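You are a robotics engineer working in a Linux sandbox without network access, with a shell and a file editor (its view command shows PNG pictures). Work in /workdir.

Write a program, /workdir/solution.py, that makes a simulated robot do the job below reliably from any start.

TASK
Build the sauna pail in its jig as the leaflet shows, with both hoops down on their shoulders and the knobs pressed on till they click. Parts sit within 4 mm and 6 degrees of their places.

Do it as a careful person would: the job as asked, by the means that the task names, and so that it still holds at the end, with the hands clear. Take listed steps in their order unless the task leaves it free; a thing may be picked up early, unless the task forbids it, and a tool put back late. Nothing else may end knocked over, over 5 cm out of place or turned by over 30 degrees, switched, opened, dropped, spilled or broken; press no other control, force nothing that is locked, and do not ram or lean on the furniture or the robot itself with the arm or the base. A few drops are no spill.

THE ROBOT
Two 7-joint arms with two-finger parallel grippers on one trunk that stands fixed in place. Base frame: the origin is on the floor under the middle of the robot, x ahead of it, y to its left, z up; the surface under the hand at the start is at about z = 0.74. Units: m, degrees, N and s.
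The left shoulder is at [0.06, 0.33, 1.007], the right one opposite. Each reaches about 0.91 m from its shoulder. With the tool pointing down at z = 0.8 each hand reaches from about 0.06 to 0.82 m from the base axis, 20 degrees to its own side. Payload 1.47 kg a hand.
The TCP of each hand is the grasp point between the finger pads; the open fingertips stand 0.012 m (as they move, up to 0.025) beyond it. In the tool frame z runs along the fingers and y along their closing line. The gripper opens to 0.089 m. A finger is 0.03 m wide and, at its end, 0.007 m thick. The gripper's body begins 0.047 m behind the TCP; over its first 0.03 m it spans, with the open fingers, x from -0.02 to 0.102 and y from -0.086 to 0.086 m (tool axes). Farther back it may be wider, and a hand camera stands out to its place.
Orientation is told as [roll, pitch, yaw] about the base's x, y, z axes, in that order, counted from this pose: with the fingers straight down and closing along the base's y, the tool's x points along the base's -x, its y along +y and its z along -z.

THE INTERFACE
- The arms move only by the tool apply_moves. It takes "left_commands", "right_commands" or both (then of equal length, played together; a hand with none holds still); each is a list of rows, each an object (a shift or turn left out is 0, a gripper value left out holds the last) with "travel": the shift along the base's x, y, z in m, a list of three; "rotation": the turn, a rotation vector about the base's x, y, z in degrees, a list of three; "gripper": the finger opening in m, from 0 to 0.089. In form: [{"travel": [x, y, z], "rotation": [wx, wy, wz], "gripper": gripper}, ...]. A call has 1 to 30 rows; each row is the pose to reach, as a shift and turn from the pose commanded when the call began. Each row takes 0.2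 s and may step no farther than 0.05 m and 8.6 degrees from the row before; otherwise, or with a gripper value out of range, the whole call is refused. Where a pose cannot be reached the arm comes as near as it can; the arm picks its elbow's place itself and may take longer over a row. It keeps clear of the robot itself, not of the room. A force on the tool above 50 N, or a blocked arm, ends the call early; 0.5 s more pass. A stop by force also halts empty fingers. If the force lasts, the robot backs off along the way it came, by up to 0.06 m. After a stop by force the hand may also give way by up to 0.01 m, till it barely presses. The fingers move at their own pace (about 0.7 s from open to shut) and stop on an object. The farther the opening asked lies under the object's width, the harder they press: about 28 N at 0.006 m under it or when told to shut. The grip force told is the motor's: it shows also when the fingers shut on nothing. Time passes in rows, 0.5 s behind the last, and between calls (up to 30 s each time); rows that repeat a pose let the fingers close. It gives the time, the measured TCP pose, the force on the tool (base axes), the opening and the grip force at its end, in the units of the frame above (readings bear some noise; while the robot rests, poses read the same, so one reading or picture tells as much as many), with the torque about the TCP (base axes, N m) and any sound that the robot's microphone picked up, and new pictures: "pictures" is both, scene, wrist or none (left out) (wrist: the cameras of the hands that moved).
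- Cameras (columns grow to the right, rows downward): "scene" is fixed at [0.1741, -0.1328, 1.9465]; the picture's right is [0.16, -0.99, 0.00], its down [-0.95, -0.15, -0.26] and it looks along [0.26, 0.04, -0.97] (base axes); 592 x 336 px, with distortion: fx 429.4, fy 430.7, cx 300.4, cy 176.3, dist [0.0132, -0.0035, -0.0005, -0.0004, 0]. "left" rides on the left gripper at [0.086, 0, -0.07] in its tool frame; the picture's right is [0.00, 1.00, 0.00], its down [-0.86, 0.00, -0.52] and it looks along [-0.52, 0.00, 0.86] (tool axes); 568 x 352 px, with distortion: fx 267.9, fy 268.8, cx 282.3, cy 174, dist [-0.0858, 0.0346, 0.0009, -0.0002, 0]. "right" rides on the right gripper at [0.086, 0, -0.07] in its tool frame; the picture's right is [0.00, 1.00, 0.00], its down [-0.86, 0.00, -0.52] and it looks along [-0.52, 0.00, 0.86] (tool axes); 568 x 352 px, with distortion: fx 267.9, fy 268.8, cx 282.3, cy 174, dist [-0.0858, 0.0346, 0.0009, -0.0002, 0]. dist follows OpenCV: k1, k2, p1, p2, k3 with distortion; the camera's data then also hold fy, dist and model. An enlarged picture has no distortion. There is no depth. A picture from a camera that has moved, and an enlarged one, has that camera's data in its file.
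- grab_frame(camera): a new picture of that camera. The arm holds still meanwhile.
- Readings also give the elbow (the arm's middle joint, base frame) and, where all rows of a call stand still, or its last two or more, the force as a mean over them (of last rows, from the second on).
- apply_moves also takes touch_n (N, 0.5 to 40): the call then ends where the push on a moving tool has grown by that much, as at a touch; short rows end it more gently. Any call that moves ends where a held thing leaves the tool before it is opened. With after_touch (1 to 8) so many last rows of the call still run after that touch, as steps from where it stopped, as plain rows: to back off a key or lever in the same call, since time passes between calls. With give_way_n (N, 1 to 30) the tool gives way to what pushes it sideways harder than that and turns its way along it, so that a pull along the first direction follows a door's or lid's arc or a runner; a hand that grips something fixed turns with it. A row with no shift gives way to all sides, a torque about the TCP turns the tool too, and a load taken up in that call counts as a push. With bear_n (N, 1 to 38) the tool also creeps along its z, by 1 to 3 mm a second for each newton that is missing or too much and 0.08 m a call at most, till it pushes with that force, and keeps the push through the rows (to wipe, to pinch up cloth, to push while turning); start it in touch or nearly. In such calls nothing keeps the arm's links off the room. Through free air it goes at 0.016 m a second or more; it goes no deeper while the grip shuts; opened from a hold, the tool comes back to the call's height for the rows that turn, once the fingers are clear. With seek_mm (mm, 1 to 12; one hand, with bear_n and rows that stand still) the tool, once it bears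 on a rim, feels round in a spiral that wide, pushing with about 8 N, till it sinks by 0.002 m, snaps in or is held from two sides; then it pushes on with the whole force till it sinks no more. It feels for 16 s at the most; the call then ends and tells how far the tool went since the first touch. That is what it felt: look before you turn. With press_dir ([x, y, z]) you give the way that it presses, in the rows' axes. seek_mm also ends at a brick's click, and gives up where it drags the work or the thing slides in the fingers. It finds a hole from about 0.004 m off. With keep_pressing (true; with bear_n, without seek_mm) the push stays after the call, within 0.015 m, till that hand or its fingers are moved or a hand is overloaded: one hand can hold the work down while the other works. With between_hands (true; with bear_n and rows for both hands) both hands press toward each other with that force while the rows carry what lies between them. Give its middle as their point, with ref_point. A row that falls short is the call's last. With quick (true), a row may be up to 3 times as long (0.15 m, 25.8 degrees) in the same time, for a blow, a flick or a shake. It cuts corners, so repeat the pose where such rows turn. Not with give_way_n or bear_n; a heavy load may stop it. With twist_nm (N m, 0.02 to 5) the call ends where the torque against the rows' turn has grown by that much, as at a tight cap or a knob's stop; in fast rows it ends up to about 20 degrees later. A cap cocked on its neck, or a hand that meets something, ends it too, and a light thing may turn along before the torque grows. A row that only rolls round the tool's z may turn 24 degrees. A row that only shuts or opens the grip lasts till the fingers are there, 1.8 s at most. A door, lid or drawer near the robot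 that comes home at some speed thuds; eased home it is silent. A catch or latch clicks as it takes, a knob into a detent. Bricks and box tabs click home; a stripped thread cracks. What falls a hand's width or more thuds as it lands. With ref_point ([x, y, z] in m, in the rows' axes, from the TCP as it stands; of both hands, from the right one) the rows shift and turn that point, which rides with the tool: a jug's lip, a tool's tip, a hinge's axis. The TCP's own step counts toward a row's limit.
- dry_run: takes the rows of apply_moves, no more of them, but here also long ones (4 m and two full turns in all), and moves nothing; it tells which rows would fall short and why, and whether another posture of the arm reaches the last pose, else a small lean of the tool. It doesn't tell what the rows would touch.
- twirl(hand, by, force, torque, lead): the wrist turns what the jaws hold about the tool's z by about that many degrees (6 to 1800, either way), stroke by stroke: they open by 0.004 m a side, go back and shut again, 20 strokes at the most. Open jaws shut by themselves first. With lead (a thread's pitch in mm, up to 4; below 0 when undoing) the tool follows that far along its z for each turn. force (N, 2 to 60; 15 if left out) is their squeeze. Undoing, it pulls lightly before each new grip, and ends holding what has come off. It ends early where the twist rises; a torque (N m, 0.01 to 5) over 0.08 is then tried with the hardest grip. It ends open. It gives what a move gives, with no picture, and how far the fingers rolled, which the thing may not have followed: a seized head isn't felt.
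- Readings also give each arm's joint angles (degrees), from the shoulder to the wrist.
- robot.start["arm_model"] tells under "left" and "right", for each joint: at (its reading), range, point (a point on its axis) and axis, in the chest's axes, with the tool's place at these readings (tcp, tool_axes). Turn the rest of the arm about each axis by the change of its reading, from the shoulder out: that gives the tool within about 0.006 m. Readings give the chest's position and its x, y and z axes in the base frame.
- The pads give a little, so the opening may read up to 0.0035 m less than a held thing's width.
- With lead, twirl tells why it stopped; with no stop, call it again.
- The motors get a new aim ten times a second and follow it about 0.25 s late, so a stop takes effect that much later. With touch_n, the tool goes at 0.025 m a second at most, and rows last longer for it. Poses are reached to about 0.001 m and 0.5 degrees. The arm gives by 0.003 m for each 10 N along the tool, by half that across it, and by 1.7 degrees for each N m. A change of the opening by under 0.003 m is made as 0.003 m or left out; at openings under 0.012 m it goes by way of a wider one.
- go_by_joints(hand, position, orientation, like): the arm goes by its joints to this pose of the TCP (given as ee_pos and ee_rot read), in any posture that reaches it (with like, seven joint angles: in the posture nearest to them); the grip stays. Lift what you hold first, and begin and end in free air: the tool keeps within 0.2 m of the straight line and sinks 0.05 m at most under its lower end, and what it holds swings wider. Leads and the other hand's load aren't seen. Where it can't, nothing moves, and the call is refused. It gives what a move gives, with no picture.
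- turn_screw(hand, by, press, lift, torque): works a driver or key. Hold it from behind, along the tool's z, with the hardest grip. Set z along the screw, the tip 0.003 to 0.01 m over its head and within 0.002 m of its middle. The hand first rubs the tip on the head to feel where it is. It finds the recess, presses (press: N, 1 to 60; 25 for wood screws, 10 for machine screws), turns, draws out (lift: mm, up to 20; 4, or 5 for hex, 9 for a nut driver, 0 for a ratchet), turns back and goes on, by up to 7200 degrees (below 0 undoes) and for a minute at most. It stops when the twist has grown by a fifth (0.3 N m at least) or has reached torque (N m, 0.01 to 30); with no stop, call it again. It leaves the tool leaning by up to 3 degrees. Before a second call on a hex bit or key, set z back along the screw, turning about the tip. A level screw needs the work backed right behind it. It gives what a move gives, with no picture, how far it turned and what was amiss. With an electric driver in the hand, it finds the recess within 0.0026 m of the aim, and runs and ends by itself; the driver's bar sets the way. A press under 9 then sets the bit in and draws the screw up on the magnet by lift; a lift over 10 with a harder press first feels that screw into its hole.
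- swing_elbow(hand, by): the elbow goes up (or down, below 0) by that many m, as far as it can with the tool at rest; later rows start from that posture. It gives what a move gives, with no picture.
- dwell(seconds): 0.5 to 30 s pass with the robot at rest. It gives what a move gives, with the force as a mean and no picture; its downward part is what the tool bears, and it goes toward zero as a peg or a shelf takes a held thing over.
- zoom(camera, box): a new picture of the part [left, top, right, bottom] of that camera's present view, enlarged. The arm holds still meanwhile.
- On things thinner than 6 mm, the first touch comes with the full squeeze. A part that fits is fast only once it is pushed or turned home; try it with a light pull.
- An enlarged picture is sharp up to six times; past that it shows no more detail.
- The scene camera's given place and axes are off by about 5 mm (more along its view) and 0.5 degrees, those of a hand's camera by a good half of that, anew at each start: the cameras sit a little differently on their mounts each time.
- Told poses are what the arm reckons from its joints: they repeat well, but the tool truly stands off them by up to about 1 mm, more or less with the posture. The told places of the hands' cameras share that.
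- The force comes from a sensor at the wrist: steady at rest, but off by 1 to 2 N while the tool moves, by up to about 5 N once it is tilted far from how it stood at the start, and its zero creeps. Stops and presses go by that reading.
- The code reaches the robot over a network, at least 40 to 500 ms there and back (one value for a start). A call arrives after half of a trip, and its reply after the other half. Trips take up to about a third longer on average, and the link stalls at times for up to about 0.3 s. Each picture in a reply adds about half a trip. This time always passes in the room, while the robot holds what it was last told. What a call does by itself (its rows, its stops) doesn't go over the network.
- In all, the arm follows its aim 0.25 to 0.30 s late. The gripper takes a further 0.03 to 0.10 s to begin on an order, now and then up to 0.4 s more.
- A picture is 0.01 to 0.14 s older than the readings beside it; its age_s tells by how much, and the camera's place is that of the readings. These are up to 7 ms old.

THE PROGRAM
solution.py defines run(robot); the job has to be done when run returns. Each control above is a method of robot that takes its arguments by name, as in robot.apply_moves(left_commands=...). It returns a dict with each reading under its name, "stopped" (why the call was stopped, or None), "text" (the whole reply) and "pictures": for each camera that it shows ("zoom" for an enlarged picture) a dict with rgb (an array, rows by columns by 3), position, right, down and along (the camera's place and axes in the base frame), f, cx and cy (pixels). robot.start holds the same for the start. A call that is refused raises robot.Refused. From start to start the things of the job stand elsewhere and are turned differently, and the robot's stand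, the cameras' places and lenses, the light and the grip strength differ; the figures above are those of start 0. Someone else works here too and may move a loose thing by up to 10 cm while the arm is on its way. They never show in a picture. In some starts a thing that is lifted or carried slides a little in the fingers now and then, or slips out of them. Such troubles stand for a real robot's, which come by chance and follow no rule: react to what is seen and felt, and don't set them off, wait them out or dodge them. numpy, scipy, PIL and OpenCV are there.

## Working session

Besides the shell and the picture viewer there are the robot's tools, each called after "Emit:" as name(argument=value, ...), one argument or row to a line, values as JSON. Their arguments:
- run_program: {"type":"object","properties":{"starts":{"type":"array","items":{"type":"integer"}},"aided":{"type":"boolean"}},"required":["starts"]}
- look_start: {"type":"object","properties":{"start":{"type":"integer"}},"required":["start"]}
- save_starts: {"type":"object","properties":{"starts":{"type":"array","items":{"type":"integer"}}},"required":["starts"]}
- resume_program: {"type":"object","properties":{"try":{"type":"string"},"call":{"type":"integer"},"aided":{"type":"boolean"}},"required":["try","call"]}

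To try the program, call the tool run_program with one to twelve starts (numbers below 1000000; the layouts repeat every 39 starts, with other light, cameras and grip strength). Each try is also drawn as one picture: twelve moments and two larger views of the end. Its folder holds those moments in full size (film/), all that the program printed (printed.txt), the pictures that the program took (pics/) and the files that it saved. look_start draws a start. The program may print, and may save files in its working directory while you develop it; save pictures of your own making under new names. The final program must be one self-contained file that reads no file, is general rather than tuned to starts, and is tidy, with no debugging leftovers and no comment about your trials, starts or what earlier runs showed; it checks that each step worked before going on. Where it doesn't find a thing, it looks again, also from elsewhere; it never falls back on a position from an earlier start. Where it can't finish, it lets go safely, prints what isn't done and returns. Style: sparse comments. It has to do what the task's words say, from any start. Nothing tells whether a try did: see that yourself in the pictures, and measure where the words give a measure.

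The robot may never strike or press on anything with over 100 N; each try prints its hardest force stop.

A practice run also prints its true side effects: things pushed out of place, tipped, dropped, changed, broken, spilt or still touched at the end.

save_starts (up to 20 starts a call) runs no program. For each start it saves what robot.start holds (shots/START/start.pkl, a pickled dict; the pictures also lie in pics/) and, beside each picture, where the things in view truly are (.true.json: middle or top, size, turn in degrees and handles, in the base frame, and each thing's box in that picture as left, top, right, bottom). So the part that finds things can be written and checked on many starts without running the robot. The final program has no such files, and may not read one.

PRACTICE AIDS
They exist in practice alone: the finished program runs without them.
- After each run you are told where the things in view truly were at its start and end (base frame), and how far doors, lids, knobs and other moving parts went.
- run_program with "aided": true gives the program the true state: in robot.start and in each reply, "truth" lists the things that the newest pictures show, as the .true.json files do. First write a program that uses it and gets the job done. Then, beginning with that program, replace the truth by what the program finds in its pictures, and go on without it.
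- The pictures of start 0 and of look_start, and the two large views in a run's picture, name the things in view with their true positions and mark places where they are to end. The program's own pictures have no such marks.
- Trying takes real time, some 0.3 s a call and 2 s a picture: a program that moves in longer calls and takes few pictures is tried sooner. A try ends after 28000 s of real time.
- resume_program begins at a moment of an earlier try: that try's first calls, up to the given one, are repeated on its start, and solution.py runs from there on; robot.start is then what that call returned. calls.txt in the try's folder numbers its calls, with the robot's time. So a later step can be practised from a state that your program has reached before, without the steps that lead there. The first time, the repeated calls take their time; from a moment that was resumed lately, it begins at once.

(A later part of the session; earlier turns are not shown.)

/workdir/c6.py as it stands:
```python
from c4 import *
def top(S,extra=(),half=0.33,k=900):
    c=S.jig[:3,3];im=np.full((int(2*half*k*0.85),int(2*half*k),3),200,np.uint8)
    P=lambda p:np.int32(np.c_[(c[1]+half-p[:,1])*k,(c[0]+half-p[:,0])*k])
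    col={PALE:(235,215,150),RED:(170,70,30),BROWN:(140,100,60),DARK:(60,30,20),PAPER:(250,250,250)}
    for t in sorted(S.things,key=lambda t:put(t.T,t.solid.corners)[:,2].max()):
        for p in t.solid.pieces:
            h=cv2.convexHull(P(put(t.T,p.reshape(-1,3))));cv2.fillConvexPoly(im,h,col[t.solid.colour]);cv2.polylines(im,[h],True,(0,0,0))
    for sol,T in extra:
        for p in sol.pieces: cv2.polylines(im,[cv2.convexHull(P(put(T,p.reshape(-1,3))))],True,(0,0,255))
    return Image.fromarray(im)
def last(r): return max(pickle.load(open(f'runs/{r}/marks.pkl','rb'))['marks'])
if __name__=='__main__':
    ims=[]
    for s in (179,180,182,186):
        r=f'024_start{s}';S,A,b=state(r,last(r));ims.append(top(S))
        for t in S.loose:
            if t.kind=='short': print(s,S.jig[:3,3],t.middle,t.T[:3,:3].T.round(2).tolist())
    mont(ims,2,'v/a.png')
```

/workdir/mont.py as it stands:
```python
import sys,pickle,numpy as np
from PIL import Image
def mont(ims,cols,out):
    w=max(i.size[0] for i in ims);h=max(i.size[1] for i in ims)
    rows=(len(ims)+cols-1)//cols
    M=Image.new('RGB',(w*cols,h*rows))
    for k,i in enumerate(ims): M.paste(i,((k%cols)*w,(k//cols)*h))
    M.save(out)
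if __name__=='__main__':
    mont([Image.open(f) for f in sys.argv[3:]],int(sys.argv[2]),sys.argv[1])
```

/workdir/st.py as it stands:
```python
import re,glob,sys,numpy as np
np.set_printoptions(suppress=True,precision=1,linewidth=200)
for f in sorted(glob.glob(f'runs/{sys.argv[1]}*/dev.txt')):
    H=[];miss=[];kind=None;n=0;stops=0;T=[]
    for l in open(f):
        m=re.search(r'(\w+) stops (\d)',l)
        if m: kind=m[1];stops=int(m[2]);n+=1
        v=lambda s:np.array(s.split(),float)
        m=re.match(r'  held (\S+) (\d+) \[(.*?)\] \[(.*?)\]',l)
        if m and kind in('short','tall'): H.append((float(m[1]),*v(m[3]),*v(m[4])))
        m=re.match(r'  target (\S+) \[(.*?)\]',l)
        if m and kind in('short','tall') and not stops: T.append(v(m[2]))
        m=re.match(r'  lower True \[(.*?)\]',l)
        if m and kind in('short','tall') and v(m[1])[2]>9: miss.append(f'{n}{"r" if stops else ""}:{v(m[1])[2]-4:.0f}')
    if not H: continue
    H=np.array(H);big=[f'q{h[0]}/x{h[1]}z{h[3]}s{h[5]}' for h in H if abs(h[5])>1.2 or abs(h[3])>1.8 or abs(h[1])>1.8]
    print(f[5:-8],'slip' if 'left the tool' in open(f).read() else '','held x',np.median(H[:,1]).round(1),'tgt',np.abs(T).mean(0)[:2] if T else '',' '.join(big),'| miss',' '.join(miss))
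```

Emit:
run_program(
  starts=[315,320,321,324,326,327,329],
  aided=true,
)

```text
start 315: the program ran to its end; ended at 1812 s after 870 calls; force stops 0; side effects: none; picture: runs/041_start315/film.png
truly, at the start (base frame, m): tall brown stave middle [0.236, -0.203, 0.839], turned -139.0 degrees; short pale stave middle [0.617, -0.198, 0.802], turned 170.0 degrees; short pale stave middle [0.451, -0.102, 0.802], turned -177.0 degrees; short pale stave middle [0.603, -0.08, 0.802], turned 132.0 degrees; short pale stave middle [0.313, -0.042, 0.802], turned -53.0 degrees; short pale stave middle [0.556, 0.058, 0.802], turned 20.0 degrees; short pale stave middle [0.568, -0.003, 0.802], turned -134.0 degrees; tall brown stave middle [0.282, 0.053, 0.839], turned 126.0 degrees; short pale stave middle [0.424, 0.245, 0.802], turned 118.0 degrees; short pale stave middle [0.236, -0.009, 0.802], turned -145.0 degrees; short pale stave middle [0.519, 0.116, 0.802], turned 102.0 degrees; short pale stave middle [0.329, 0.476, 0.802], turned -83.0 degrees; wide copper hoop middle [0.508, 0.438, 0.748], turned 51.0 degrees; narrow copper hoop middle [0.418, -0.346, 0.748], turned 52.0 degrees; pail handle bar middle [0.298, 0.389, 0.747], turned -89.0 degrees; handle knob middle [0.24, -0.399, 0.749], turned -111.0 degrees
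truly, at the end (base frame, m): tall brown stave middle [0.429, -0.055, 0.849], turned -90.0 degrees; short pale stave middle [0.504, 0.003, 0.812], turned -12.0 degrees; short pale stave middle [0.398, 0.089, 0.812], turned 116.0 degrees; short pale stave middle [0.503, 0.037, 0.812], turned 13.0 degrees; short pale stave middle [0.397, -0.048, 0.813], turned -116.0 degrees; short pale stave middle [0.462, 0.088, 0.812], turned 64.0 degrees; short pale stave middle [0.488, 0.067, 0.813], turned 39.0 degrees; tall brown stave middle [0.43, 0.095, 0.849], turned 90.0 degrees; short pale stave middle [0.462, -0.048, 0.812], turned -65.0 degrees; short pale stave middle [0.356, 0.038, 0.812], turned 167.0 degrees; short pale stave middle [0.371, 0.068, 0.812], turned 141.0 degrees; short pale stave middle [0.489, -0.027, 0.812], turned -38.0 degrees; short pale stave middle [0.371, -0.028, 0.812], turned -141.0 degrees; short pale stave middle [0.356, 0.003, 0.812], turned -168.0 degrees; wide copper hoop middle [0.43, 0.02, 0.789], turned -142.0 degrees; narrow copper hoop middle [0.43, 0.02, 0.854], turned -73.0 degrees
[('a wide hoop is gone.', 1)]
The pail is built.
clock 1811.2 cpu 74 MB 517

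start 320: the program ran to its end; ended at 1435 s after 834 calls; force stops 0; side effects: none; picture: runs/041_start320/film.png
truly, at the start (base frame, m): tall brown stave middle [0.547, 0.033, 0.839], turned -179.0 degrees; short pale stave middle [0.541, -0.251, 0.802], turned 104.0 degrees; short pale stave middle [0.301, -0.139, 0.802], turned 128.0 degrees; short pale stave middle [0.343, -0.361, 0.802], turned 177.0 degrees; short pale stave middle [0.351, -0.147, 0.802], turned 157.0 degrees; short pale stave middle [0.3, -0.36, 0.802], turned 91.0 degrees; short pale stave middle [0.244, -0.237, 0.802], turned -120.0 degrees; tall brown stave middle [0.587, 0.18, 0.839], turned 86.0 degrees; short pale stave middle [0.589, 0.014, 0.802], turned 25.0 degrees; short pale stave middle [0.256, -0.09, 0.802], turned -111.0 degrees; short pale stave middle [0.275, 0.205, 0.802], turned -158.0 degrees; short pale stave middle [0.554, -0.077, 0.802], turned -158.0 degrees; short pale stave middle [0.3, 0.07, 0.802], turned -132.0 degrees; short pale stave middle [0.281, 0.277, 0.802], turned 135.0 degrees; wide copper hoop middle [0.486, 0.316, 0.748], turned 166.0 degrees; narrow copper hoop middle [0.41, -0.526, 0.748], turned 64.0 degrees
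truly, at the end (base frame, m): tall brown stave middle [0.43, 0.046, 0.849], turned 90.0 degrees; short pale stave middle [0.371, -0.078, 0.812], turned -141.0 degrees; short pale stave middle [0.489, -0.078, 0.812], turned -39.0 degrees; short pale stave middle [0.371, 0.018, 0.812], turned 142.0 degrees; short pale stave middle [0.503, -0.012, 0.812], turned 14.0 degrees; short pale stave middle [0.397, -0.098, 0.812], turned -116.0 degrees; short pale stave middle [0.356, -0.048, 0.812], turned -167.0 degrees; tall brown stave middle [0.43, -0.105, 0.849], turned -90.0 degrees; short pale stave middle [0.356, -0.013, 0.812], turned 168.0 degrees; short pale stave middle [0.503, -0.045, 0.812], turned -13.0 degrees; short pale stave middle [0.398, 0.039, 0.812], turned 115.0 degrees; short pale stave middle [0.489, 0.018, 0.812], turned 39.0 degrees; short pale stave middle [0.462, -0.099, 0.812], turned -65.0 degrees; short pale stave middle [0.463, 0.039, 0.812], turned 64.0 degrees; wide copper hoop middle [0.43, -0.03, 0.788], turned -7.0 degrees; narrow copper hoop middle [0.43, -0.03, 0.854], turned -112.0 degrees
[]
The pail is built.
clock 1434.3 cpu 70 MB 527

start 321: the program ran to its end; ended at 1430 s after 879 calls; force stops 0; side effects: none; picture: runs/041_start321/film.png
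truly, at the start (base frame, m): tall brown stave middle [0.446, -0.147, 0.839], turned 46.0 degrees; short pale stave middle [0.707, -0.31, 0.802], turned -79.0 degrees; short pale stave middle [0.454, -0.476, 0.802], turned 121.0 degrees; short pale stave middle [0.343, -0.371, 0.802], turned -125.0 degrees; short pale stave middle [0.364, -0.013, 0.802], turned 42.0 degrees; short pale stave middle [0.331, -0.424, 0.802], turned 162.0 degrees; short pale stave middle [0.649, -0.152, 0.802], turned 102.0 degrees; tall brown stave middle [0.375, 0.092, 0.839], turned -73.0 degrees; short pale stave middle [0.667, -0.091, 0.802], turned 88.0 degrees; short pale stave middle [0.398, 0.238, 0.802], turned -163.0 degrees; short pale stave middle [0.674, 0.114, 0.802], turned -75.0 degrees; short pale stave middle [0.702, 0.064, 0.802], turned 64.0 degrees; short pale stave middle [0.358, 0.368, 0.802], turned -128.0 degrees; short pale stave middle [0.358, -0.091, 0.802], turned 167.0 degrees; wide copper hoop middle [0.693, 0.363, 0.748], turned -94.0 degrees; narrow copper hoop middle [0.575, -0.388, 0.748], turned -91.0 degrees
truly, at the end (base frame, m): tall brown stave middle [0.531, -0.106, 0.849], turned -90.0 degrees; short pale stave middle [0.472, -0.078, 0.812], turned -141.0 degrees; short pale stave middle [0.563, 0.038, 0.813], turned 64.0 degrees; short pale stave middle [0.564, -0.098, 0.812], turned -64.0 degrees; short pale stave middle [0.499, -0.099, 0.812], turned -116.0 degrees; short pale stave middle [0.498, 0.039, 0.812], turned 114.0 degrees; short pale stave middle [0.604, -0.047, 0.812], turned -13.0 degrees; tall brown stave middle [0.531, 0.045, 0.85], turned 89.0 degrees; short pale stave middle [0.472, 0.018, 0.812], turned 140.0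 degrees; short pale stave middle [0.604, -0.014, 0.812], turned 13.0 degrees; short pale stave middle [0.457, -0.012, 0.812], turned 167.0 degrees; short pale stave middle [0.457, -0.046, 0.812], turned -167.0 degrees; short pale stave middle [0.589, -0.077, 0.812], turned -38.0 degrees; short pale stave middle [0.59, 0.017, 0.812], turned 39.0 degrees; wide copper hoop middle [0.53, -0.03, 0.788], turned -13.0 degrees; narrow copper hoop middle [0.53, -0.03, 0.854], turned 18.0 degrees
[]
The pail is built.
clock 1429.7 cpu 65 MB 519

start 324: the program ran to its end; ended at 1422 s after 836 calls; force stops 0; side effects: none; picture: runs/041_start324/film.png
truly, at the start (base frame, m): tall brown stave middle [0.359, -0.366, 0.839], turned 16.0 degrees; short pale stave middle [0.34, -0.557, 0.802], turned -162.0 degrees; short pale stave middle [0.543, -0.066, 0.802], turned 155.0 degrees; short pale stave middle [0.327, -0.243, 0.802], turned 73.0 degrees; short pale stave middle [0.253, -0.168, 0.802], turned -49.0 degrees; short pale stave middle [0.613, -0.353, 0.802], turned 30.0 degrees; short pale stave middle [0.484, -0.355, 0.802], turned -81.0 degrees; tall brown stave middle [0.283, 0.177, 0.839], turned -165.0 degrees; short pale stave middle [0.617, -0.127, 0.802], turned 110.0 degrees; short pale stave middle [0.581, -0.167, 0.802], turned 84.0 degrees; short pale stave middle [0.25, -0.095, 0.802], turned -28.0 degrees; short pale stave middle [0.589, -0.011, 0.802], turned -70.0 degrees; short pale stave middle [0.298, -0.053, 0.749], turned -87.0 degrees; short pale stave middle [0.529, -0.006, 0.765], turned -93.0 degrees; wide copper hoop middle [0.543, 0.257, 0.748], turned -95.0 degrees; narrow copper hoop middle [0.544,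 -0.548, 0.748], turned 94.0 degrees
truly, at the end (base frame, m): tall brown stave middle [0.431, -0.206, 0.849], turned -90.0 degrees; short pale stave middle [0.489, -0.177, 0.812], turned -38.0 degrees; short pale stave middle [0.464, -0.199, 0.812], turned -64.0 degrees; short pale stave middle [0.463, -0.061, 0.812], turned 65.0 degrees; short pale stave middle [0.371, -0.178, 0.812], turned -141.0 degrees; short pale stave middle [0.398, -0.198, 0.812], turned -115.0 degrees; short pale stave middle [0.504, -0.113, 0.812], turned 13.0 degrees; tall brown stave middle [0.431, -0.055, 0.849], turned 90.0 degrees; short pale stave middle [0.489, -0.082, 0.812], turned 39.0 degrees; short pale stave middle [0.504, -0.147, 0.812], turned -13.0 degrees; short pale stave middle [0.398, -0.062, 0.812], turned 116.0 degrees; short pale stave middle [0.372, -0.082, 0.812], turned 142.0 degrees; short pale stave middle [0.356, -0.114, 0.812], turned 167.0 degrees; short pale stave middle [0.356, -0.148, 0.812], turned -167.0 degrees; wide copper hoop middle [0.43, -0.13, 0.788], turned 37.0 degrees; narrow copper hoop middle [0.43, -0.13, 0.854], turned 157.0 degrees
[]
The pail is built.
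clock 1421.5 cpu 68 MB 520

start 326: the program ran to its end; ended at 1478 s after 770 calls; force stops 0; side effects: none; picture: runs/041_start326/film.png
truly, at the start (base frame, m): tall brown stave middle [0.605, -0.276, 0.839], turned -110.0 degrees; short pale stave middle [0.588, -0.167, 0.802], turned -120.0 degrees; short pale stave middle [0.58, 0.072, 0.802], turned -167.0 degrees; short pale stave middle [0.511, -0.267, 0.802], turned 81.0 degrees; short pale stave middle [0.234, -0.107, 0.802], turned 119.0 degrees; short pale stave middle [0.296, -0.139, 0.802], turned 165.0 degrees; short pale stave middle [0.287, -0.497, 0.802], turned -106.0 degrees; tall brown stave middle [0.612, 0.185, 0.839], turned 23.0 degrees; short pale stave middle [0.48, -0.144, 0.802], turned -86.0 degrees; short pale stave middle [0.494, 0.198, 0.802], turned -52.0 degrees; short pale stave middle [0.278, -0.022, 0.802], turned 56.0 degrees; short pale stave middle [0.258, 0.217, 0.802], turned -158.0 degrees; short pale stave middle [0.261, 0.303, 0.802], turned -106.0 degrees; short pale stave middle [0.31, 0.093, 0.802], turned -37.0 degrees; wide copper hoop middle [0.437, 0.339, 0.748], turned 88.0 degrees; narrow copper hoop middle [0.479, -0.447, 0.748], turned 56.0 degrees
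truly, at the end (base frame, m): tall brown stave middle [0.43, 0.046, 0.849], turned 90.0 degrees; short pale stave middle [0.488, 0.018, 0.812], turned 39.0 degrees; short pale stave middle [0.489, -0.077, 0.812], turned -39.0 degrees; short pale stave middle [0.463, 0.039, 0.812], turned 65.0 degrees; short pale stave middle [0.357, -0.012, 0.812], turned 167.0 degrees; short pale stave middle [0.503, -0.012, 0.812], turned 13.0 degrees; short pale stave middle [0.372, -0.078, 0.812], turned -142.0 degrees; tall brown stave middle [0.431, -0.105, 0.849], turned -90.0 degrees; short pale stave middle [0.504, -0.046, 0.812], turned -13.0 degrees; short pale stave middle [0.372, 0.018, 0.812], turned 141.0 degrees; short pale stave middle [0.399, -0.099, 0.812], turned -115.0 degrees; short pale stave middle [0.357, -0.047, 0.812], turned -167.0 degrees; short pale stave middle [0.464, -0.098, 0.812], turned -64.0 degrees; short pale stave middle [0.398, 0.039, 0.812], turned 116.0 degrees; wide copper hoop middle [0.43, -0.03, 0.788], turned -141.0 degrees; narrow copper hoop middle [0.431, -0.029, 0.854], turned 143.0 degrees
[]
The pail is built.
clock 1477.7 cpu 61 MB 522

start 327: the program ran to its end; ended at 1453 s after 767 calls; force stops 0; side effects: none; picture: runs/041_start327/film.png
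truly, at the start (base frame, m): tall brown stave middle [0.623, -0.364, 0.839], turned -12.0 degrees; short pale stave middle [0.541, -0.313, 0.802], turned 105.0 degrees; short pale stave middle [0.339, -0.298, 0.802], turned -61.0 degrees; short pale stave middle [0.24, -0.278, 0.802], turned -133.0 degrees; short pale stave middle [0.46, -0.309, 0.802], turned 88.0 degrees; short pale stave middle [0.23, -0.174, 0.802], turned 13.0 degrees; short pale stave middle [0.306, -0.421, 0.802], turned 138.0 degrees; short pale stave middle [0.564, -0.042, 0.802], turned -113.0 degrees; short pale stave middle [0.383, -0.063, 0.802], turned -102.0 degrees; short pale stave middle [0.32, 0.099, 0.802], turned -15.0 degrees; short pale stave middle [0.585, -0.259, 0.802], turned -57.0 degrees; short pale stave middle [0.276, -0.143, 0.802], turned 152.0 degrees; short pale stave middle [0.574, -0.106, 0.802], turned -176.0 degrees; wide copper hoop middle [0.509, 0.175, 0.748], turned -49.0 degrees; narrow copper hoop middle [0.661, -0.503, 0.748], turned 98.0 degrees; pail handle bar middle [0.285, 0.2, 0.747], turned -70.0 degrees
truly, at the end (base frame, m): tall brown stave middle [0.431, -0.256, 0.849], turned -90.0 degrees; short pale stave middle [0.504, -0.197, 0.812], turned -13.0 degrees; short pale stave middle [0.356, -0.163, 0.812], turned 168.0 degrees; short pale stave middle [0.357, -0.197, 0.812], turned -167.0 degrees; short pale stave middle [0.372, -0.131, 0.812], turned 140.0 degrees; short pale stave middle [0.399, -0.111, 0.812], turned 115.0 degrees; short pale stave middle [0.399, -0.248, 0.812], turned -116.0 degrees; tall brown stave middle [0.431, -0.105, 0.849], turned 90.0 degrees; short pale stave middle [0.504, -0.163, 0.812], turned 13.0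 degrees; short pale stave middle [0.489, -0.227, 0.812], turned -38.0 degrees; short pale stave middle [0.464, -0.248, 0.812], turned -64.0 degrees; short pale stave middle [0.373, -0.228, 0.812], turned -141.0 degrees; short pale stave middle [0.464, -0.112, 0.812], turned 64.0 degrees; short pale stave middle [0.49, -0.133, 0.812], turned 38.0 degrees; wide copper hoop middle [0.43, -0.18, 0.788], turned -77.0 degrees; narrow copper hoop middle [0.431, -0.18, 0.854], turned 143.0 degrees
[]
The pail is built.
clock 1452.4 cpu 58 MB 519

start 329: the program ran to its end; ended at 1843 s after 1065 calls; force stops 0; side effects: none; picture: runs/041_start329/film.png
truly, at the start (base frame, m): tall brown stave middle [0.599, -0.272, 0.839], turned 18.0 degrees; short pale stave middle [0.76, 0.116, 0.802], turned 31.0 degrees; short pale stave middle [0.474, 0.016, 0.802], turned 4.0 degrees; short pale stave middle [0.631, 0.079, 0.802], turned 21.0 degrees; short pale stave middle [0.479, -0.088, 0.802], turned -159.0 degrees; short pale stave middle [0.649, -0.133, 0.802], turned 151.0 degrees; short pale stave middle [0.699, -0.053, 0.802], turned -98.0 degrees; tall brown stave middle [0.748, 0.203, 0.839], turned -18.0 degrees; short pale stave middle [0.503, 0.349, 0.802], turned -25.0 degrees; short pale stave middle [0.429, 0.291, 0.802], turned -101.0 degrees; short pale stave middle [0.397, 0.083, 0.802], turned 177.0 degrees; short pale stave middle [0.411, 0.023, 0.802], turned -142.0 degrees; short pale stave middle [0.682, 0.065, 0.802], turned -25.0 degrees; short pale stave middle [0.52, 0.243, 0.746], turned 126.0 degrees; wide copper hoop middle [0.635, 0.326, 0.748], turned -90.0 degrees; narrow copper hoop middle [0.617, -0.481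, 0.748], turned -172.0 degrees
truly, at the end (base frame, m): tall brown stave middle [0.581, 0.045, 0.849], turned 91.0 degrees; short pale stave middle [0.522, 0.017, 0.812], turned 141.0 degrees; short pale stave middle [0.64, -0.077, 0.812], turned -38.0 degrees; short pale stave middle [0.522, -0.078, 0.812], turned -141.0 degrees; short pale stave middle [0.613, 0.038, 0.812], turned 65.0 degrees; short pale stave middle [0.506, -0.012, 0.812], turned 167.0 degrees; short pale stave middle [0.654, -0.046, 0.812], turned -12.0 degrees; tall brown stave middle [0.581, -0.105, 0.849], turned -90.0 degrees; short pale stave middle [0.549, -0.098, 0.812], turned -116.0 degrees; short pale stave middle [0.654, -0.012, 0.812], turned 13.0 degrees; short pale stave middle [0.639, 0.018, 0.812], turned 39.0 degrees; short pale stave middle [0.614, -0.098, 0.812], turned -64.0 degrees; short pale stave middle [0.548, 0.038, 0.812], turned 116.0 degrees; short pale stave middle [0.507, -0.045, 0.812], turned -168.0 degrees; wide copper hoop middle [0.581, -0.03, 0.788], turned 103.0 degrees; narrow copper hoop middle [0.581, -0.03, 0.854], turned -33.0 degrees
[('a short stave is not where it seemed to be.', 2)]
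The pail is built.
clock 1843.1 cpu 130 MB 519
```

```bash
cd /workdir && python st.py 041 | cut -c1-260; grep -n -B6 -A5 "Looking again" runs/041_start329/dev.txt | cut -c1-260; grep -n -B2 -A3 "Looking again" runs/041_start315/dev.txt | cut -c1-200
```

```text
041_start315  held x -0.4 tgt [0.8 0.9]  | miss 4:18
041_start320  held x -0.2 tgt [0.4 0.5] q0.59/x1.9z0.6s-1.0 | miss 
041_start321  held x -0.4 tgt [0.4 0.6]  | miss 
041_start324  held x -0.4 tgt [0.7 1. ] q0.52/x-2.1z-0.5s-1.5 q0.7/x-0.5z1.9s-0.7 | miss 
041_start326  held x -0.2 tgt [0.8 1. ]  | miss 
041_start327  held x -0.3 tgt [0.3 0.7]  | miss 
041_start329  held x -0.5 tgt [0.3 0.5] q0.59/x-1.9z0.8s-0.2 q0.59/x-1.6z2.0s-4.3 | miss 
121-  grip 0.0356 [ 0.06  0.13 -0.71] [0.0006 0.5358]
122-  lower True [-5.8 -0.  -1. ]
123-@576  short stops 1 right [ 0.52  -0.329  0.747] tilt 94 tool 51 42 w 36 0.8 0.5 8.8 to [ 0.45  -0.235  0.74 ]
124-  pick 0.48 2.03 [0.0079 4.342 ]
125-@584  short stops 2 right [ 0.52  -0.328  0.742] tilt 98 tool 32 37 w 36 0.3 0.4 16.5 to [ 0.52  -0.267  0.758]
126-  pick 0.34 -0.21 [0.0021 2.8179]
127:Looking again: a short stave is not where it seemed to be.
128-@592 stock stock 13 built; missing [] [('short', [0.521, -0.329, 0.745], 94, 0.46, 0.93)]
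129-@643  short stops 1 right [ 0.521 -0.329  0.745] tilt 94 tool 52 42 w 34 0.8 0.5 9.9 to [0.45  0.176 0.74 ]
130-  pick 0.43 2.55 [0.0082 3.1902]
131-@651  short stops 2 right [ 0.52  -0.327  0.741] tilt 98 tool 13 16 w 36 0.0 0.1 16.7 to [ 0.52  -0.267  0.758]
132-  pick 0.46 0.19 [0.0023 3.614 ]
133:Looking again: a short stave is not where it seemed to be.
134-@659 stock stock 13 built; missing [] [('short', [0.521, -0.328, 0.745], 94, 0.46, 0.69)]
135-@709  short stops 1 right [ 0.521 -0.328  0.745] tilt 94 tool 52 42 w 36 0.8 0.5 9.6 to [0.449 0.176 0.74 ]
136-  pick 0.46 2.58 [0.0038 4.0358]
137-  grip 0.0356 [ 0.15 -0.74 -0.16] [0.0008 0.4191]
138-  held 0.59 0 [-1.6  0.5  2. ] [-0.4 -4.3 -0.4]
90-  placed 0.49 [ 1.3 -0.2  0. ] [-0.1  0.1 -0. ]
91-@430  short stops 0 left [0.325 0.476 0.803] tilt 0 tool 2 2 w 12 0.1 0.0 0.2 to [ 0.376 -0.022  0.75 ]
92:Looking again: a wide hoop is gone.
93-@437 stock stock 11 built; missing [] []
94-@488  short stops 0 left [0.326 0.476 0.803] tilt 0 tool 2 2 w 12 0.0 0.0 0.0 to [ 0.376 -0.022  0.75 ]
95-  pick 0.52 2.3 [0.0018 0.8659]
```

```bash
cd /workdir && cat geo.py c9.py t18.py; sed -n 112,123p runs/041_start329/dev.txt | cut -c1-200; ls runs/041_start329/*pick* | sed -n 14,26p
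```

```text
import glob,pickle,json,time,sys,os
for f in sorted(glob.glob('/workdir/src/*.py')): exec(compile(open(f).read(),f,'exec'))
from PIL import Image
from mont import mont
def draw(view,things,k=2,box=None):
    im=cv2.resize(view.rgb,None,fx=k,fy=k,interpolation=cv2.INTER_CUBIC)
    if view.label is None: view.stage(things)
    for t in things:
        i,o=visible_edges(t,view,1500)
        if len(i)==0: continue
        uv=(view.project(put(t.T,t.solid.edge[i]))+0.5)*k-0.5
        for p,q in zip(uv,o): cv2.circle(im,(int(p[0]*16),int(p[1]*16)),int(5*k+3),(0,255,0) if q else (0,120,255),-1,cv2.LINE_AA,4)
    return Image.fromarray(im)
def tool(l,h): return pose(l['st'][h+'_ee_pos'],Rotation.from_euler('xyz',l['st'][h+'_ee_rot'],degrees=True).as_matrix()@DOWN)
def load(f,tags=None):
    L=[l for l in pickle.load(open(f,'rb')) if l['cam']!='scene' and (tags is None or l['tag'] in tags)]
    C={h:Camera(h) for h in HANDS}
    V=[]
    for l in L:
        v=View(l['pic'],C[l['cam']],tool(l,l['cam']),l['st'][l['cam']+'_grip_width']);v.tag=l['tag'];V.append(v)
    return L,V,C
def truth(s):
    T={}
    for c in ('scene','left','right'):
        for t in json.load(open(f'/workdir/shots/{s%39}/pics/000_{c}.true.json'))['things']: T[(t['name'],tuple(t['centre']))]=t
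    return list(T.values())
KIND={'short pale stave':'short','tall brown stave':'tall','wide copper hoop':'wide','narrow copper hoop':'narrow','pail handle bar':'bar','handle knob':'knob'}
def tthing(t):
    k=KIND[t['name']];S=SOLIDS[k]
    return Thing(k,pose([*t['centre'][:2],0.74],rz(t['yaw']))@pose([-S.middle[0],0,0]))
def restore(l):
    st=l['state'];S=Scene();C={h:Camera(h) for h in HANDS}
    def f(ts):
        out=[]
        for k,T,q,c in ts: t=Thing(k,T);t.quality,t.cover=q,c;out.append(t)
        return out
    S.fixtures,S.built,S.loose,S.outline=f(st['fixtures']),f(st['built']),f(st['loose']),st['outline']
    for h,c in C.items(): c.__dict__.update(st['cams'][h]);c.mounts=list(c.mounts);c.swatches=list(c.swatches)
    v=View(l['pic'],C[l['cam']],tool(l,l['cam']),l['st'][l['cam']+'_grip_width'])
    return S,v,(f(st['held'])[0] if st['held'] else None)
def log(r):
    L=[l for f in sorted(glob.glob(f'/workdir/runs/{r}/log*.pkl')) for l in pickle.load(open(f,'rb'))]
    for l in L:
        if 'pic' in l and l['pic']['rgb'].ndim<3: l['pic']['rgb']=cv2.imdecode(l['pic']['rgb'],1)
    return L
from c6 import *
r=sys.argv[1];L=[l for l in log(r) if 'pic' in l and int(sys.argv[2])<=l['n']<=int(sys.argv[3])]
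print([l['n'] for l in L])
mont([Image.fromarray(l['pic']['rgb']) for l in L],3,'v/a.png')
from c6 import *
for r,a,l in pickle.load(open('v/knobs.pkl','rb')):
    S,v,_=restore(l);_,v0,_=restore(a);V=[v0,v]
    t=min((t for t in S.loose if t.kind=='knob'),key=lambda t:np.linalg.norm(t.middle-v.tool[:3,3]));T0=t.T
    import io;o=io.StringIO();t0=time.time()
    with contextlib.redirect_stdout(o): S.recheck(t,V)
    print(r,l['n'],o.getvalue().strip(),'tilt %.0f q %.2f c %.1f z %.1f'%(tilt(t.T),t.quality,t.cover,(lowest(t.T,t.solid)-S.table)/MM),np.round(np.array(gap(T0,t.T))*[1000,1],1),round(heading(t.T[:,2])) if 45<tilt(t.T)<135 else '',round(time.time()-t0,1))
  pick 0.49 2.31 [0.0097 5.8629]
@526  short stops 2 right [ 0.52  -0.328  0.741] tilt 99 tool 12 16 w 36 0.0 0.1 16.7 to [ 0.52  -0.267  0.758]
  pick 0.49 0.21 [0.0028 4.6665]
  grip 0.036 [-0.01  0.36 -0.68] [0.0007 0.1795]
  lower True [-5.2  0.2 -0.7]
@547  short stops 1 right [ 0.52  -0.329  0.747] tilt 94 tool 51 42 w 36 0.8 0.5 8.8 to [ 0.45  -0.235  0.74 ]
  pick 0.46 1.44 [0.0065 4.7362]
@555  short stops 2 right [ 0.52  -0.329  0.744] tilt 97 tool 13 16 w 36 0.1 0.1 15.9 to [ 0.52  -0.267  0.758]
  pick 0.53 0.66 [0.0011 3.492 ]
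  grip 0.0356 [ 0.06  0.13 -0.71] [0.0006 0.5358]
  lower True [-5.8 -0.  -1. ]
@576  short stops 1 right [ 0.52  -0.329  0.747] tilt 94 tool 51 42 w 36 0.8 0.5 8.8 to [ 0.45  -0.235  0.74 ]
runs/041_start329/n053_pick.jpg
runs/041_start329/n054_pick.jpg
runs/041_start329/n055_pick.jpg
runs/041_start329/n056_pick.jpg
runs/041_start329/n057_pick.jpg
runs/041_start329/n058_pick.jpg
runs/041_start329/n059_pick.jpg
runs/041_start329/n060_pick.jpg
runs/041_start329/n061_pick.jpg
runs/041_start329/n062_pick.jpg
runs/041_start329/n064_pick.jpg
runs/041_start329/n071_pick.jpg
runs/041_start329/n072_pick.jpg
```

```bash
cd /workdir && sed -n 104,112p runs/041_start329/dev.txt | cut -c1-200; python - <<'E'
from geo import *
mont([Image.open(f'runs/041_start329/n0{i}_pick.jpg').crop((226,100,626,500)) for i in (53,54,55,58,59,60)],3,'v/a.png')
E
```

```text
  lower False [-1.2 -0.4 -0.3]
  lower True [-0.4  0.   3.9]
  placed 0.52 [-0.3  0.2 -0.2] [-0.1  0.2  0.5]
@499  short stops 2 right [0.52  0.244 0.746] tilt 94 tool 16 16 w 36 0.1 0.1 16.0 to [ 0.52  -0.267  0.758]
  pick 0.45 2.55 [0.0031 4.0253]
  grip 0.0356 [0.15 0.13 0.27] [0.0004 0.3197]
  lower True [-5.3  0.1 -0.5]
@518  short stops 1 right [ 0.52  -0.329  0.747] tilt 94 tool 51 42 w 36 0.8 0.5 8.8 to [ 0.45  -0.235  0.74 ]
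  pick 0.49 2.31 [0.0097 5.8629]
```

View /workdir/v/a.png

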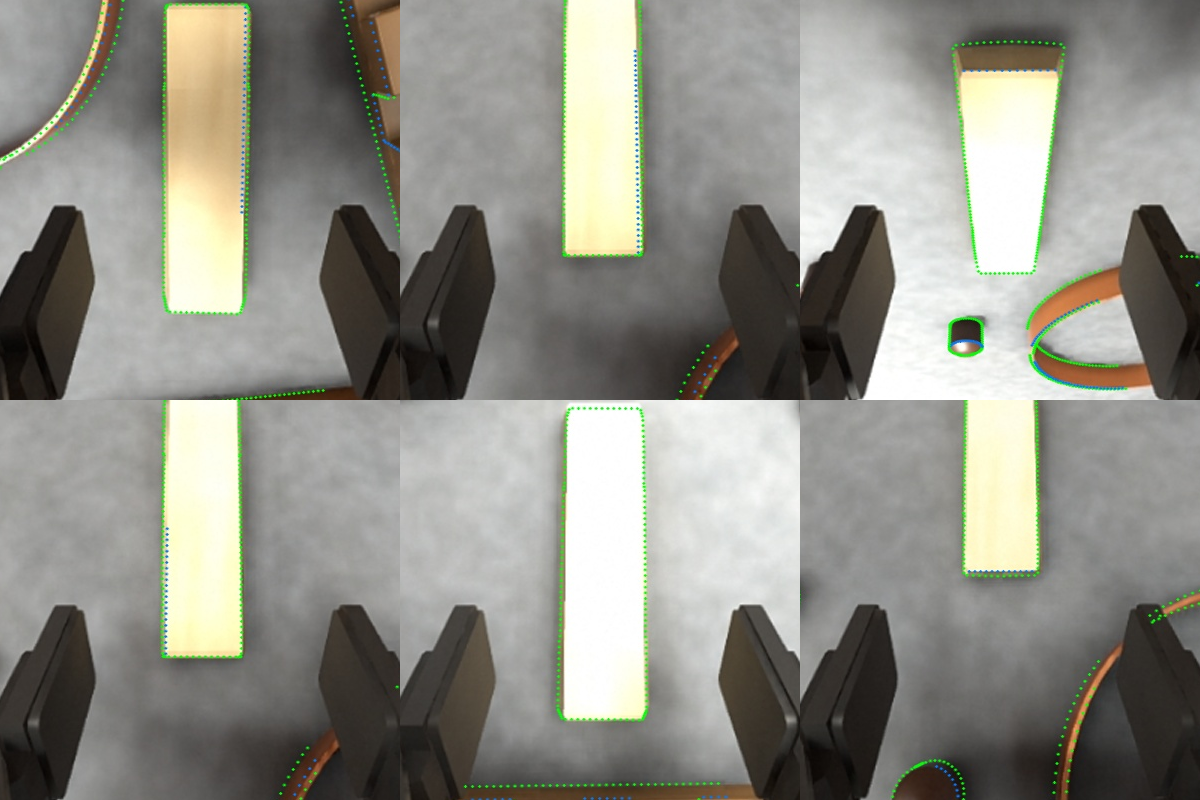

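```bash
cd /workdir && cat src/d_view.py
```

```text
# ---------------------------------------------------------------- pictures

class Camera:
    """What is learnt about a camera: how it truly sits against its told place, and where that is on the tool."""

    def __init__(self, name):
        self.name, self.offset, self.mounts, self.swatches = name, np.eye(4), [], []
        self.f = self.c = self.dist = self.size = None

    @property
    def mount(self):
        mean = np.mean(self.mounts[:40], 0)
        return pose(mean[:3, 3], Rotation.from_matrix(mean[:3, :3]).as_matrix())

    @property
    def felt(self):
        """The tint of the table's felt, the bluest thing on it."""
        swatches = np.concatenate(self.swatches)
        blue = swatches[:, 1] - swatches[:, 0]
        return np.median(swatches[blue > np.percentile(blue, 62)], 0)

    def raw_pixels(self, tool, points):
        p = put(inv(tool @ self.mount @ self.offset), points)
        xy = np.clip(p[:, :2] / np.maximum(p[:, 2:], 0.02), -1.3, 1.3)
        r2 = (xy * xy).sum(1, keepdims=True)
        return xy * (1 + self.dist[0] * r2 + self.dist[1] * r2 * r2) * self.f + self.c


class View:
    """A picture without distortion, with its camera's pose."""

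    def __init__(self, picture, camera, tool, opening):
        self.camera = camera
        self.f = np.array([picture['f'], picture.get('fy', picture['f'])])
        self.c = np.array([picture['cx'], picture['cy']])
        self.rgb = np.ascontiguousarray(picture['rgb'])
        self.size = np.array(self.rgb.shape[1::-1])
        if 'dist' in picture:
            camera.f, camera.c, camera.dist, camera.size = self.f, self.c, np.array(picture['dist'], float), self.size
            K = np.array([[self.f[0], 0, self.c[0]], [0, self.f[1], self.c[1]], [0, 0, 1]])
            self.rgb = cv2.undistort(self.rgb, K, camera.dist)
        axes = np.array([picture['right'], picture['down'], picture['along']], float).T
        self.told = pose(picture['position'], Rotation.from_matrix(axes).as_matrix())
        camera.mounts.append(inv(tool) @ self.told)
        self.tone = np.sqrt(cv2.GaussianBlur(self.rgb.astype(np.float32), (0, 0), 0.7) + 12)
        self.blind = np.zeros(self.rgb.shape[:2], np.uint8)
        for piece in gripper(opening).pieces[:6]:
            uv = self.project(put(self.tool, piece.reshape(-1, 3)), self.told)
            cv2.fillConvexPoly(self.blind, cv2.convexHull(np.clip(uv, -9999, 9999).astype(np.int32)), 1)
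        self.blind = cv2.dilate(self.blind, np.ones((3, 3)), iterations=int(self.f[0] / 130)) > 0
        if 'dist' in picture and len(camera.swatches) < 10:
            v, u, _, seen = self.pixels(grid((0.3, 0.75), (-0.55, 0.55), TABLE, 0.01).reshape(-1, 3))
            camera.swatches.append(tints(self.rgb[v[seen], u[seen]]))
        self.patches, self.staged = {}, []
        self.label = self.depth = self.gains = None

    def odds(self):
        return colour_odds(cv2.GaussianBlur(self.rgb.astype(np.float32), (0, 0), 0.6), self.camera.felt)

    def felt(self):
        return (self.odds[FELT] > 128) & (self.rgb.max(-1) < 245)

    @property
    def T(self):
        return self.told @ self.camera.offset

    @property
    def tool(self):
        return self.told @ inv(self.camera.mount)

    def local(self, points):
        return put(inv(self.T), points)

    def project(self, points, T=None):
        p = put(inv(self.T if T is None else T), points)
        return p[..., :2] / np.maximum(p[..., 2:], 1e-3) * self.f + self.c

    def inside(self, uv, border=2):
        return ((uv >= border) & (uv <= self.size - 1 - border)).all(-1)

    def pixels(self, points):
        """Row, column and depth of the points, and which of them are in sight."""
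        p = self.local(points)
        uv = p[:, :2] / np.maximum(p[:, 2:], 1e-3) * self.f + self.c
        u, v = np.clip(np.rint(uv), 0, self.size - 1).astype(int).T
        return v, u, p[:, 2], self.inside(uv) & ~self.blind[v, u]

    def rays(self, low, high):
        """The rays, at depth one, through a window of pixels."""
        x, y = (((np.arange(low[i], high[i]) - self.c[i]) / self.f[i]).astype(np.float32) for i in (0, 1))
        return x[None, :], y[:, None]

    def patch(self, thing):
        """The window that a thing covers, and its depth there."""
        key = thing.kind, thing.T.tobytes(), self.camera.offset.tobytes()
        if key not in self.patches:
            T = inv(self.T) @ thing.T
            windows = []
            for piece, planes in zip(thing.solid.pieces, thing.solid.planes):
                p = put(T, piece.reshape(-1, 3))
                uv = p[:, :2] / np.maximum(p[:, 2:], 0.01) * self.f + self.c
                low, high = np.maximum(uv.min(0), 0).astype(int), np.minimum(uv.max(0) + 2, self.size).astype(int)
                if (high > low).all():
                    windows.append((low, high, (planes @ inv(T)).astype(np.float32)))
            first = np.min([w[0] for w in windows] or [(0, 0)], 0)
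            last = np.max([w[1] for w in windows] or [(0, 0)], 0)
            depth = np.full((last - first)[::-1], np.inf, np.float32)
            for low, high, planes in windows:
                x, y = self.rays(low, high)
                a, b, c, d = planes.T[:, :, None, None]
                rate = a * x + b * y + c
                cut = -d / np.where(rate == 0, np.float32(1e-12), rate)
                enter, leave = np.where(rate < 0, cut, 0).max(0), np.where(rate >= 0, cut, np.inf).min(0)
                part = depth[window(low - first, high - first)]
                np.minimum(part, np.where(enter < leave, enter, np.inf), out=part)
            if len(self.patches) > 80:
                self.patches.clear()
            self.patches[key] = window(first, last), depth
        return self.patches[key]

    def stage(self, things):
        """Works out which of these things each pixel should show, and at what depth."""
        self.staged = list(things)
        self.label = np.full(self.blind.shape, -1, np.int8)
        self.depth = np.full(self.blind.shape, np.inf, np.float32)
        for index, thing in enumerate(self.staged):
            where, depth = self.patch(thing)
            self.label[where][depth < self.depth[where]] = index
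            np.minimum(self.depth[where], depth, out=self.depth[where])
        return self

    def area(self, thing):
        """The pixels that lie well within a staged thing."""
        return (cv2.erode(np.uint8(self.label == self.staged.index(thing)), None) > 0) & ~self.blind

    def gain(self, thing):
        """The evidence for a thing that isn't staged, summed over the area that it would show; and that area."""
        where, depth = self.patch(thing)
        seen = (depth < self.depth[where]) & ~self.blind[where]
        alike = np.array([other.solid.colour == thing.solid.colour for other in self.staged] + [False])
        gains, behind = self.gains[thing.solid.colour][where][seen], alike[self.label[where][seen]]
        area = (depth[seen] / self.f[0]) ** 2
        return np.where(behind, np.minimum(gains, 0), gains) @ area, area[~behind].sum()

    def shows(self, thing, points, slack=3 * MM):
        """Which of a thing's points no other staged thing hides."""
        v, u, depth, seen = self.pixels(points)
        own = self.staged.index(thing) if thing in self.staged else -2
        return seen & ((self.label[v, u] == own) | (self.depth[v, u] > depth - slack))


def grid(xs, ys, z, step):
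    x, y = np.meshgrid(np.arange(*xs, step), np.arange(*ys, step), indexing='ij')
    return np.stack([x, y, np.full_like(x, z)], -1)


def window(low, high):
    return slice(low[1], high[1]), slice(low[0], high[0])


def sample(image, uv):
    uv = uv.astype(np.float32)
    return cv2.remap(image, uv[..., 0], uv[..., 1], cv2.INTER_LINEAR, borderMode=cv2.BORDER_REPLICATE)


def thinned(index, most):
    return index[np.linspace(0, len(index) - 1, min(len(index), most)).astype(int)]


def visible_edges(thing, view, most=120):
    """Indices of the edge points in sight, and which of them lie on the outline."""
    solid = thing.solid
    eye = put(inv(thing.T), view.T[:3, 3])
    sight = unit(eye - solid.edge)
    a, b = (solid.n1 * sight).sum(1), (solid.n2 * sight).sum(1)
    outline = a * b <= 0
    index = np.flatnonzero(outline | (solid.sharp & (a > 0.15) & (b > 0.15)))
    index = thinned(index[view.shows(thing, put(thing.T, solid.edge[index]))], 2 * most)
    lifted = solid.edge[index] + 0.4 * MM * unit(solid.n1[index] + solid.n2[index])
    index = thinned(index[~solid.hides(eye, lifted)], most)
    return index, outline[index]


def match_edges(thing, view, index, outline, reach):
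    """For each edge point the likeliest edge in the picture within reach (m): its pixel, normal and merit."""
    solid, R = thing.solid, thing.T[:3, :3]
    points = put(thing.T, solid.edge[index])
    uv = view.project(points)
    along = unit(view.project(points + MM * solid.tangent[index] @ R.T) - uv)
    normal = along[:, ::-1] * [1, -1]
    out = view.project(points + MM * (solid.n1[index] + solid.n2[index]) @ R.T) - uv
    normal *= np.where((normal * out).sum(1) < 0, -1, 1)[:, None]
    span = float(np.clip(reach * view.f[0] / np.median(view.local(points)[:, 2]), 1.6, 30))
    steps = np.arange(-np.ceil(span) - 3, np.ceil(span) + 3.1, 0.5)
    line = uv[:, None] + steps[:, None] * normal[:, None]
    tone = sum(sample(view.tone, line + s * along[:, None]) for s in (-1.2, 0, 1.2)) / 3
    slope = np.linalg.norm(tone[:, 2:] - tone[:, :-2], axis=2)
    before, here, after = slope[:, :-2], slope[:, 1:-1], slope[:, 2:]
    steps, line = steps[2:-2], line[:, 2:-2]
    merit = here ** 2 / (here ** 2 + 0.45 ** 2) * ((here >= before) & (here > after)) * view.inside(line)
    within, beyond = (sample(view.odds[solid.sheen], line + s * normal[:, None]) / 255 for s in (-1.8, 2.5))
    merit *= (0.15 + 0.85 * within) * np.where(outline[:, None], 1 - 0.45 * beyond, 0.3 + 0.4 * beyond)
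    best = (merit * np.exp(-0.5 * (steps / (0.7 * span)) ** 2) * (np.abs(steps) <= span + 0.5)).argmax(1)
    pick = np.arange(len(index)), best
    bend = np.minimum(before[pick] - 2 * here[pick] + after[pick], -1e-6)
    offset = steps[best] + np.clip(0.25 * (before[pick] - after[pick]) / bend, -0.25, 0.25)
    return uv + offset[:, None] * normal, normal, merit[pick] * (best > 0)


def nudge(x):
    return pose(x[:3], turn(np.degrees(x[3:])))


def refine(things, views, leeway, reaches=(4, 2, 1), frame=None, cameras=(), most=120):
    """Moves the things as one until their edges meet the pictures', and tells how well they do.

    The leeway is how far they may well be off along (mm) and about (degrees) the frame's axes.
    The cameras named have their offsets fitted too.
    """
    frame = pose(things[0].middle) if frame is None else frame
    starts, offsets = [inv(frame) @ thing.T for thing in things], [camera.offset for camera in cameras]
    leeway = np.r_[leeway, np.tile([4, 4, 4, 0.5, 0.5, 0.5], len(cameras))]
    stiffness = (np.maximum(leeway, 1e-3) * np.tile([MM] * 3 + [np.pi / 180] * 3, 1 + len(cameras))) ** -2.0
    x, quality = np.zeros(len(leeway)), 0.0
    for reach in reaches:
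        matches = []
        for view, thing in itertools.product(views, things):
            index, outline = visible_edges(thing, view, most)
            if len(index) >= 6:
                matches.append((view, thing, index, *match_edges(thing, view, index, outline, reach * MM)))
        for _ in range(3 * bool(matches)):
            H, g, fits = np.diag(stiffness), -stiffness * x, []
            for view, thing, index, uv, normal, merit in matches:
                points = put(thing.T, thing.solid.edge[index])
                p = view.local(points)
                scale = view.f[0] / p[:, 2]
                miss = ((p[:, :2] / p[:, 2:] * view.f + view.c - uv) * normal).sum(1) / scale
                slope = np.c_[normal, -(normal * p[:, :2]).sum(1) / p[:, 2]]
                lever = (points - frame[:3, 3]) @ frame[:3, :3] - x[:3]
                push = slope @ view.T[:3, :3].T @ frame[:3, :3]
                J = np.zeros((len(p), len(x)))
                J[:, :6] = np.c_[push, np.cross(lever, push)]
                if view.camera in cameras:
                    k = 6 + 6 * cameras.index(view.camera)
                    J[:, k:k + 6] = -np.c_[slope, np.cross(p, slope)]
                noise = np.hypot(0.4 / scale, 0.25 * MM)
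                weight = merit / (1 + (miss / np.maximum(noise, 0.35 * reach * MM)) ** 2) / noise ** 2 * 0.3
                H, g = H + (J.T * weight) @ J, g - J.T @ (weight * miss)
                fits.append(merit * np.exp(-0.5 * (miss / (1.5 * noise)) ** 2))
            x, quality = x + np.linalg.solve(H, g), np.concatenate(fits).mean()
            for thing, start in zip(things, starts):
                thing.T = frame @ nudge(x[:6]) @ start
            for k, (camera, offset) in enumerate(zip(cameras, offsets)):
                camera.offset = offset @ nudge(x[6 + 6 * k:12 + 6 * k])
    return quality
```

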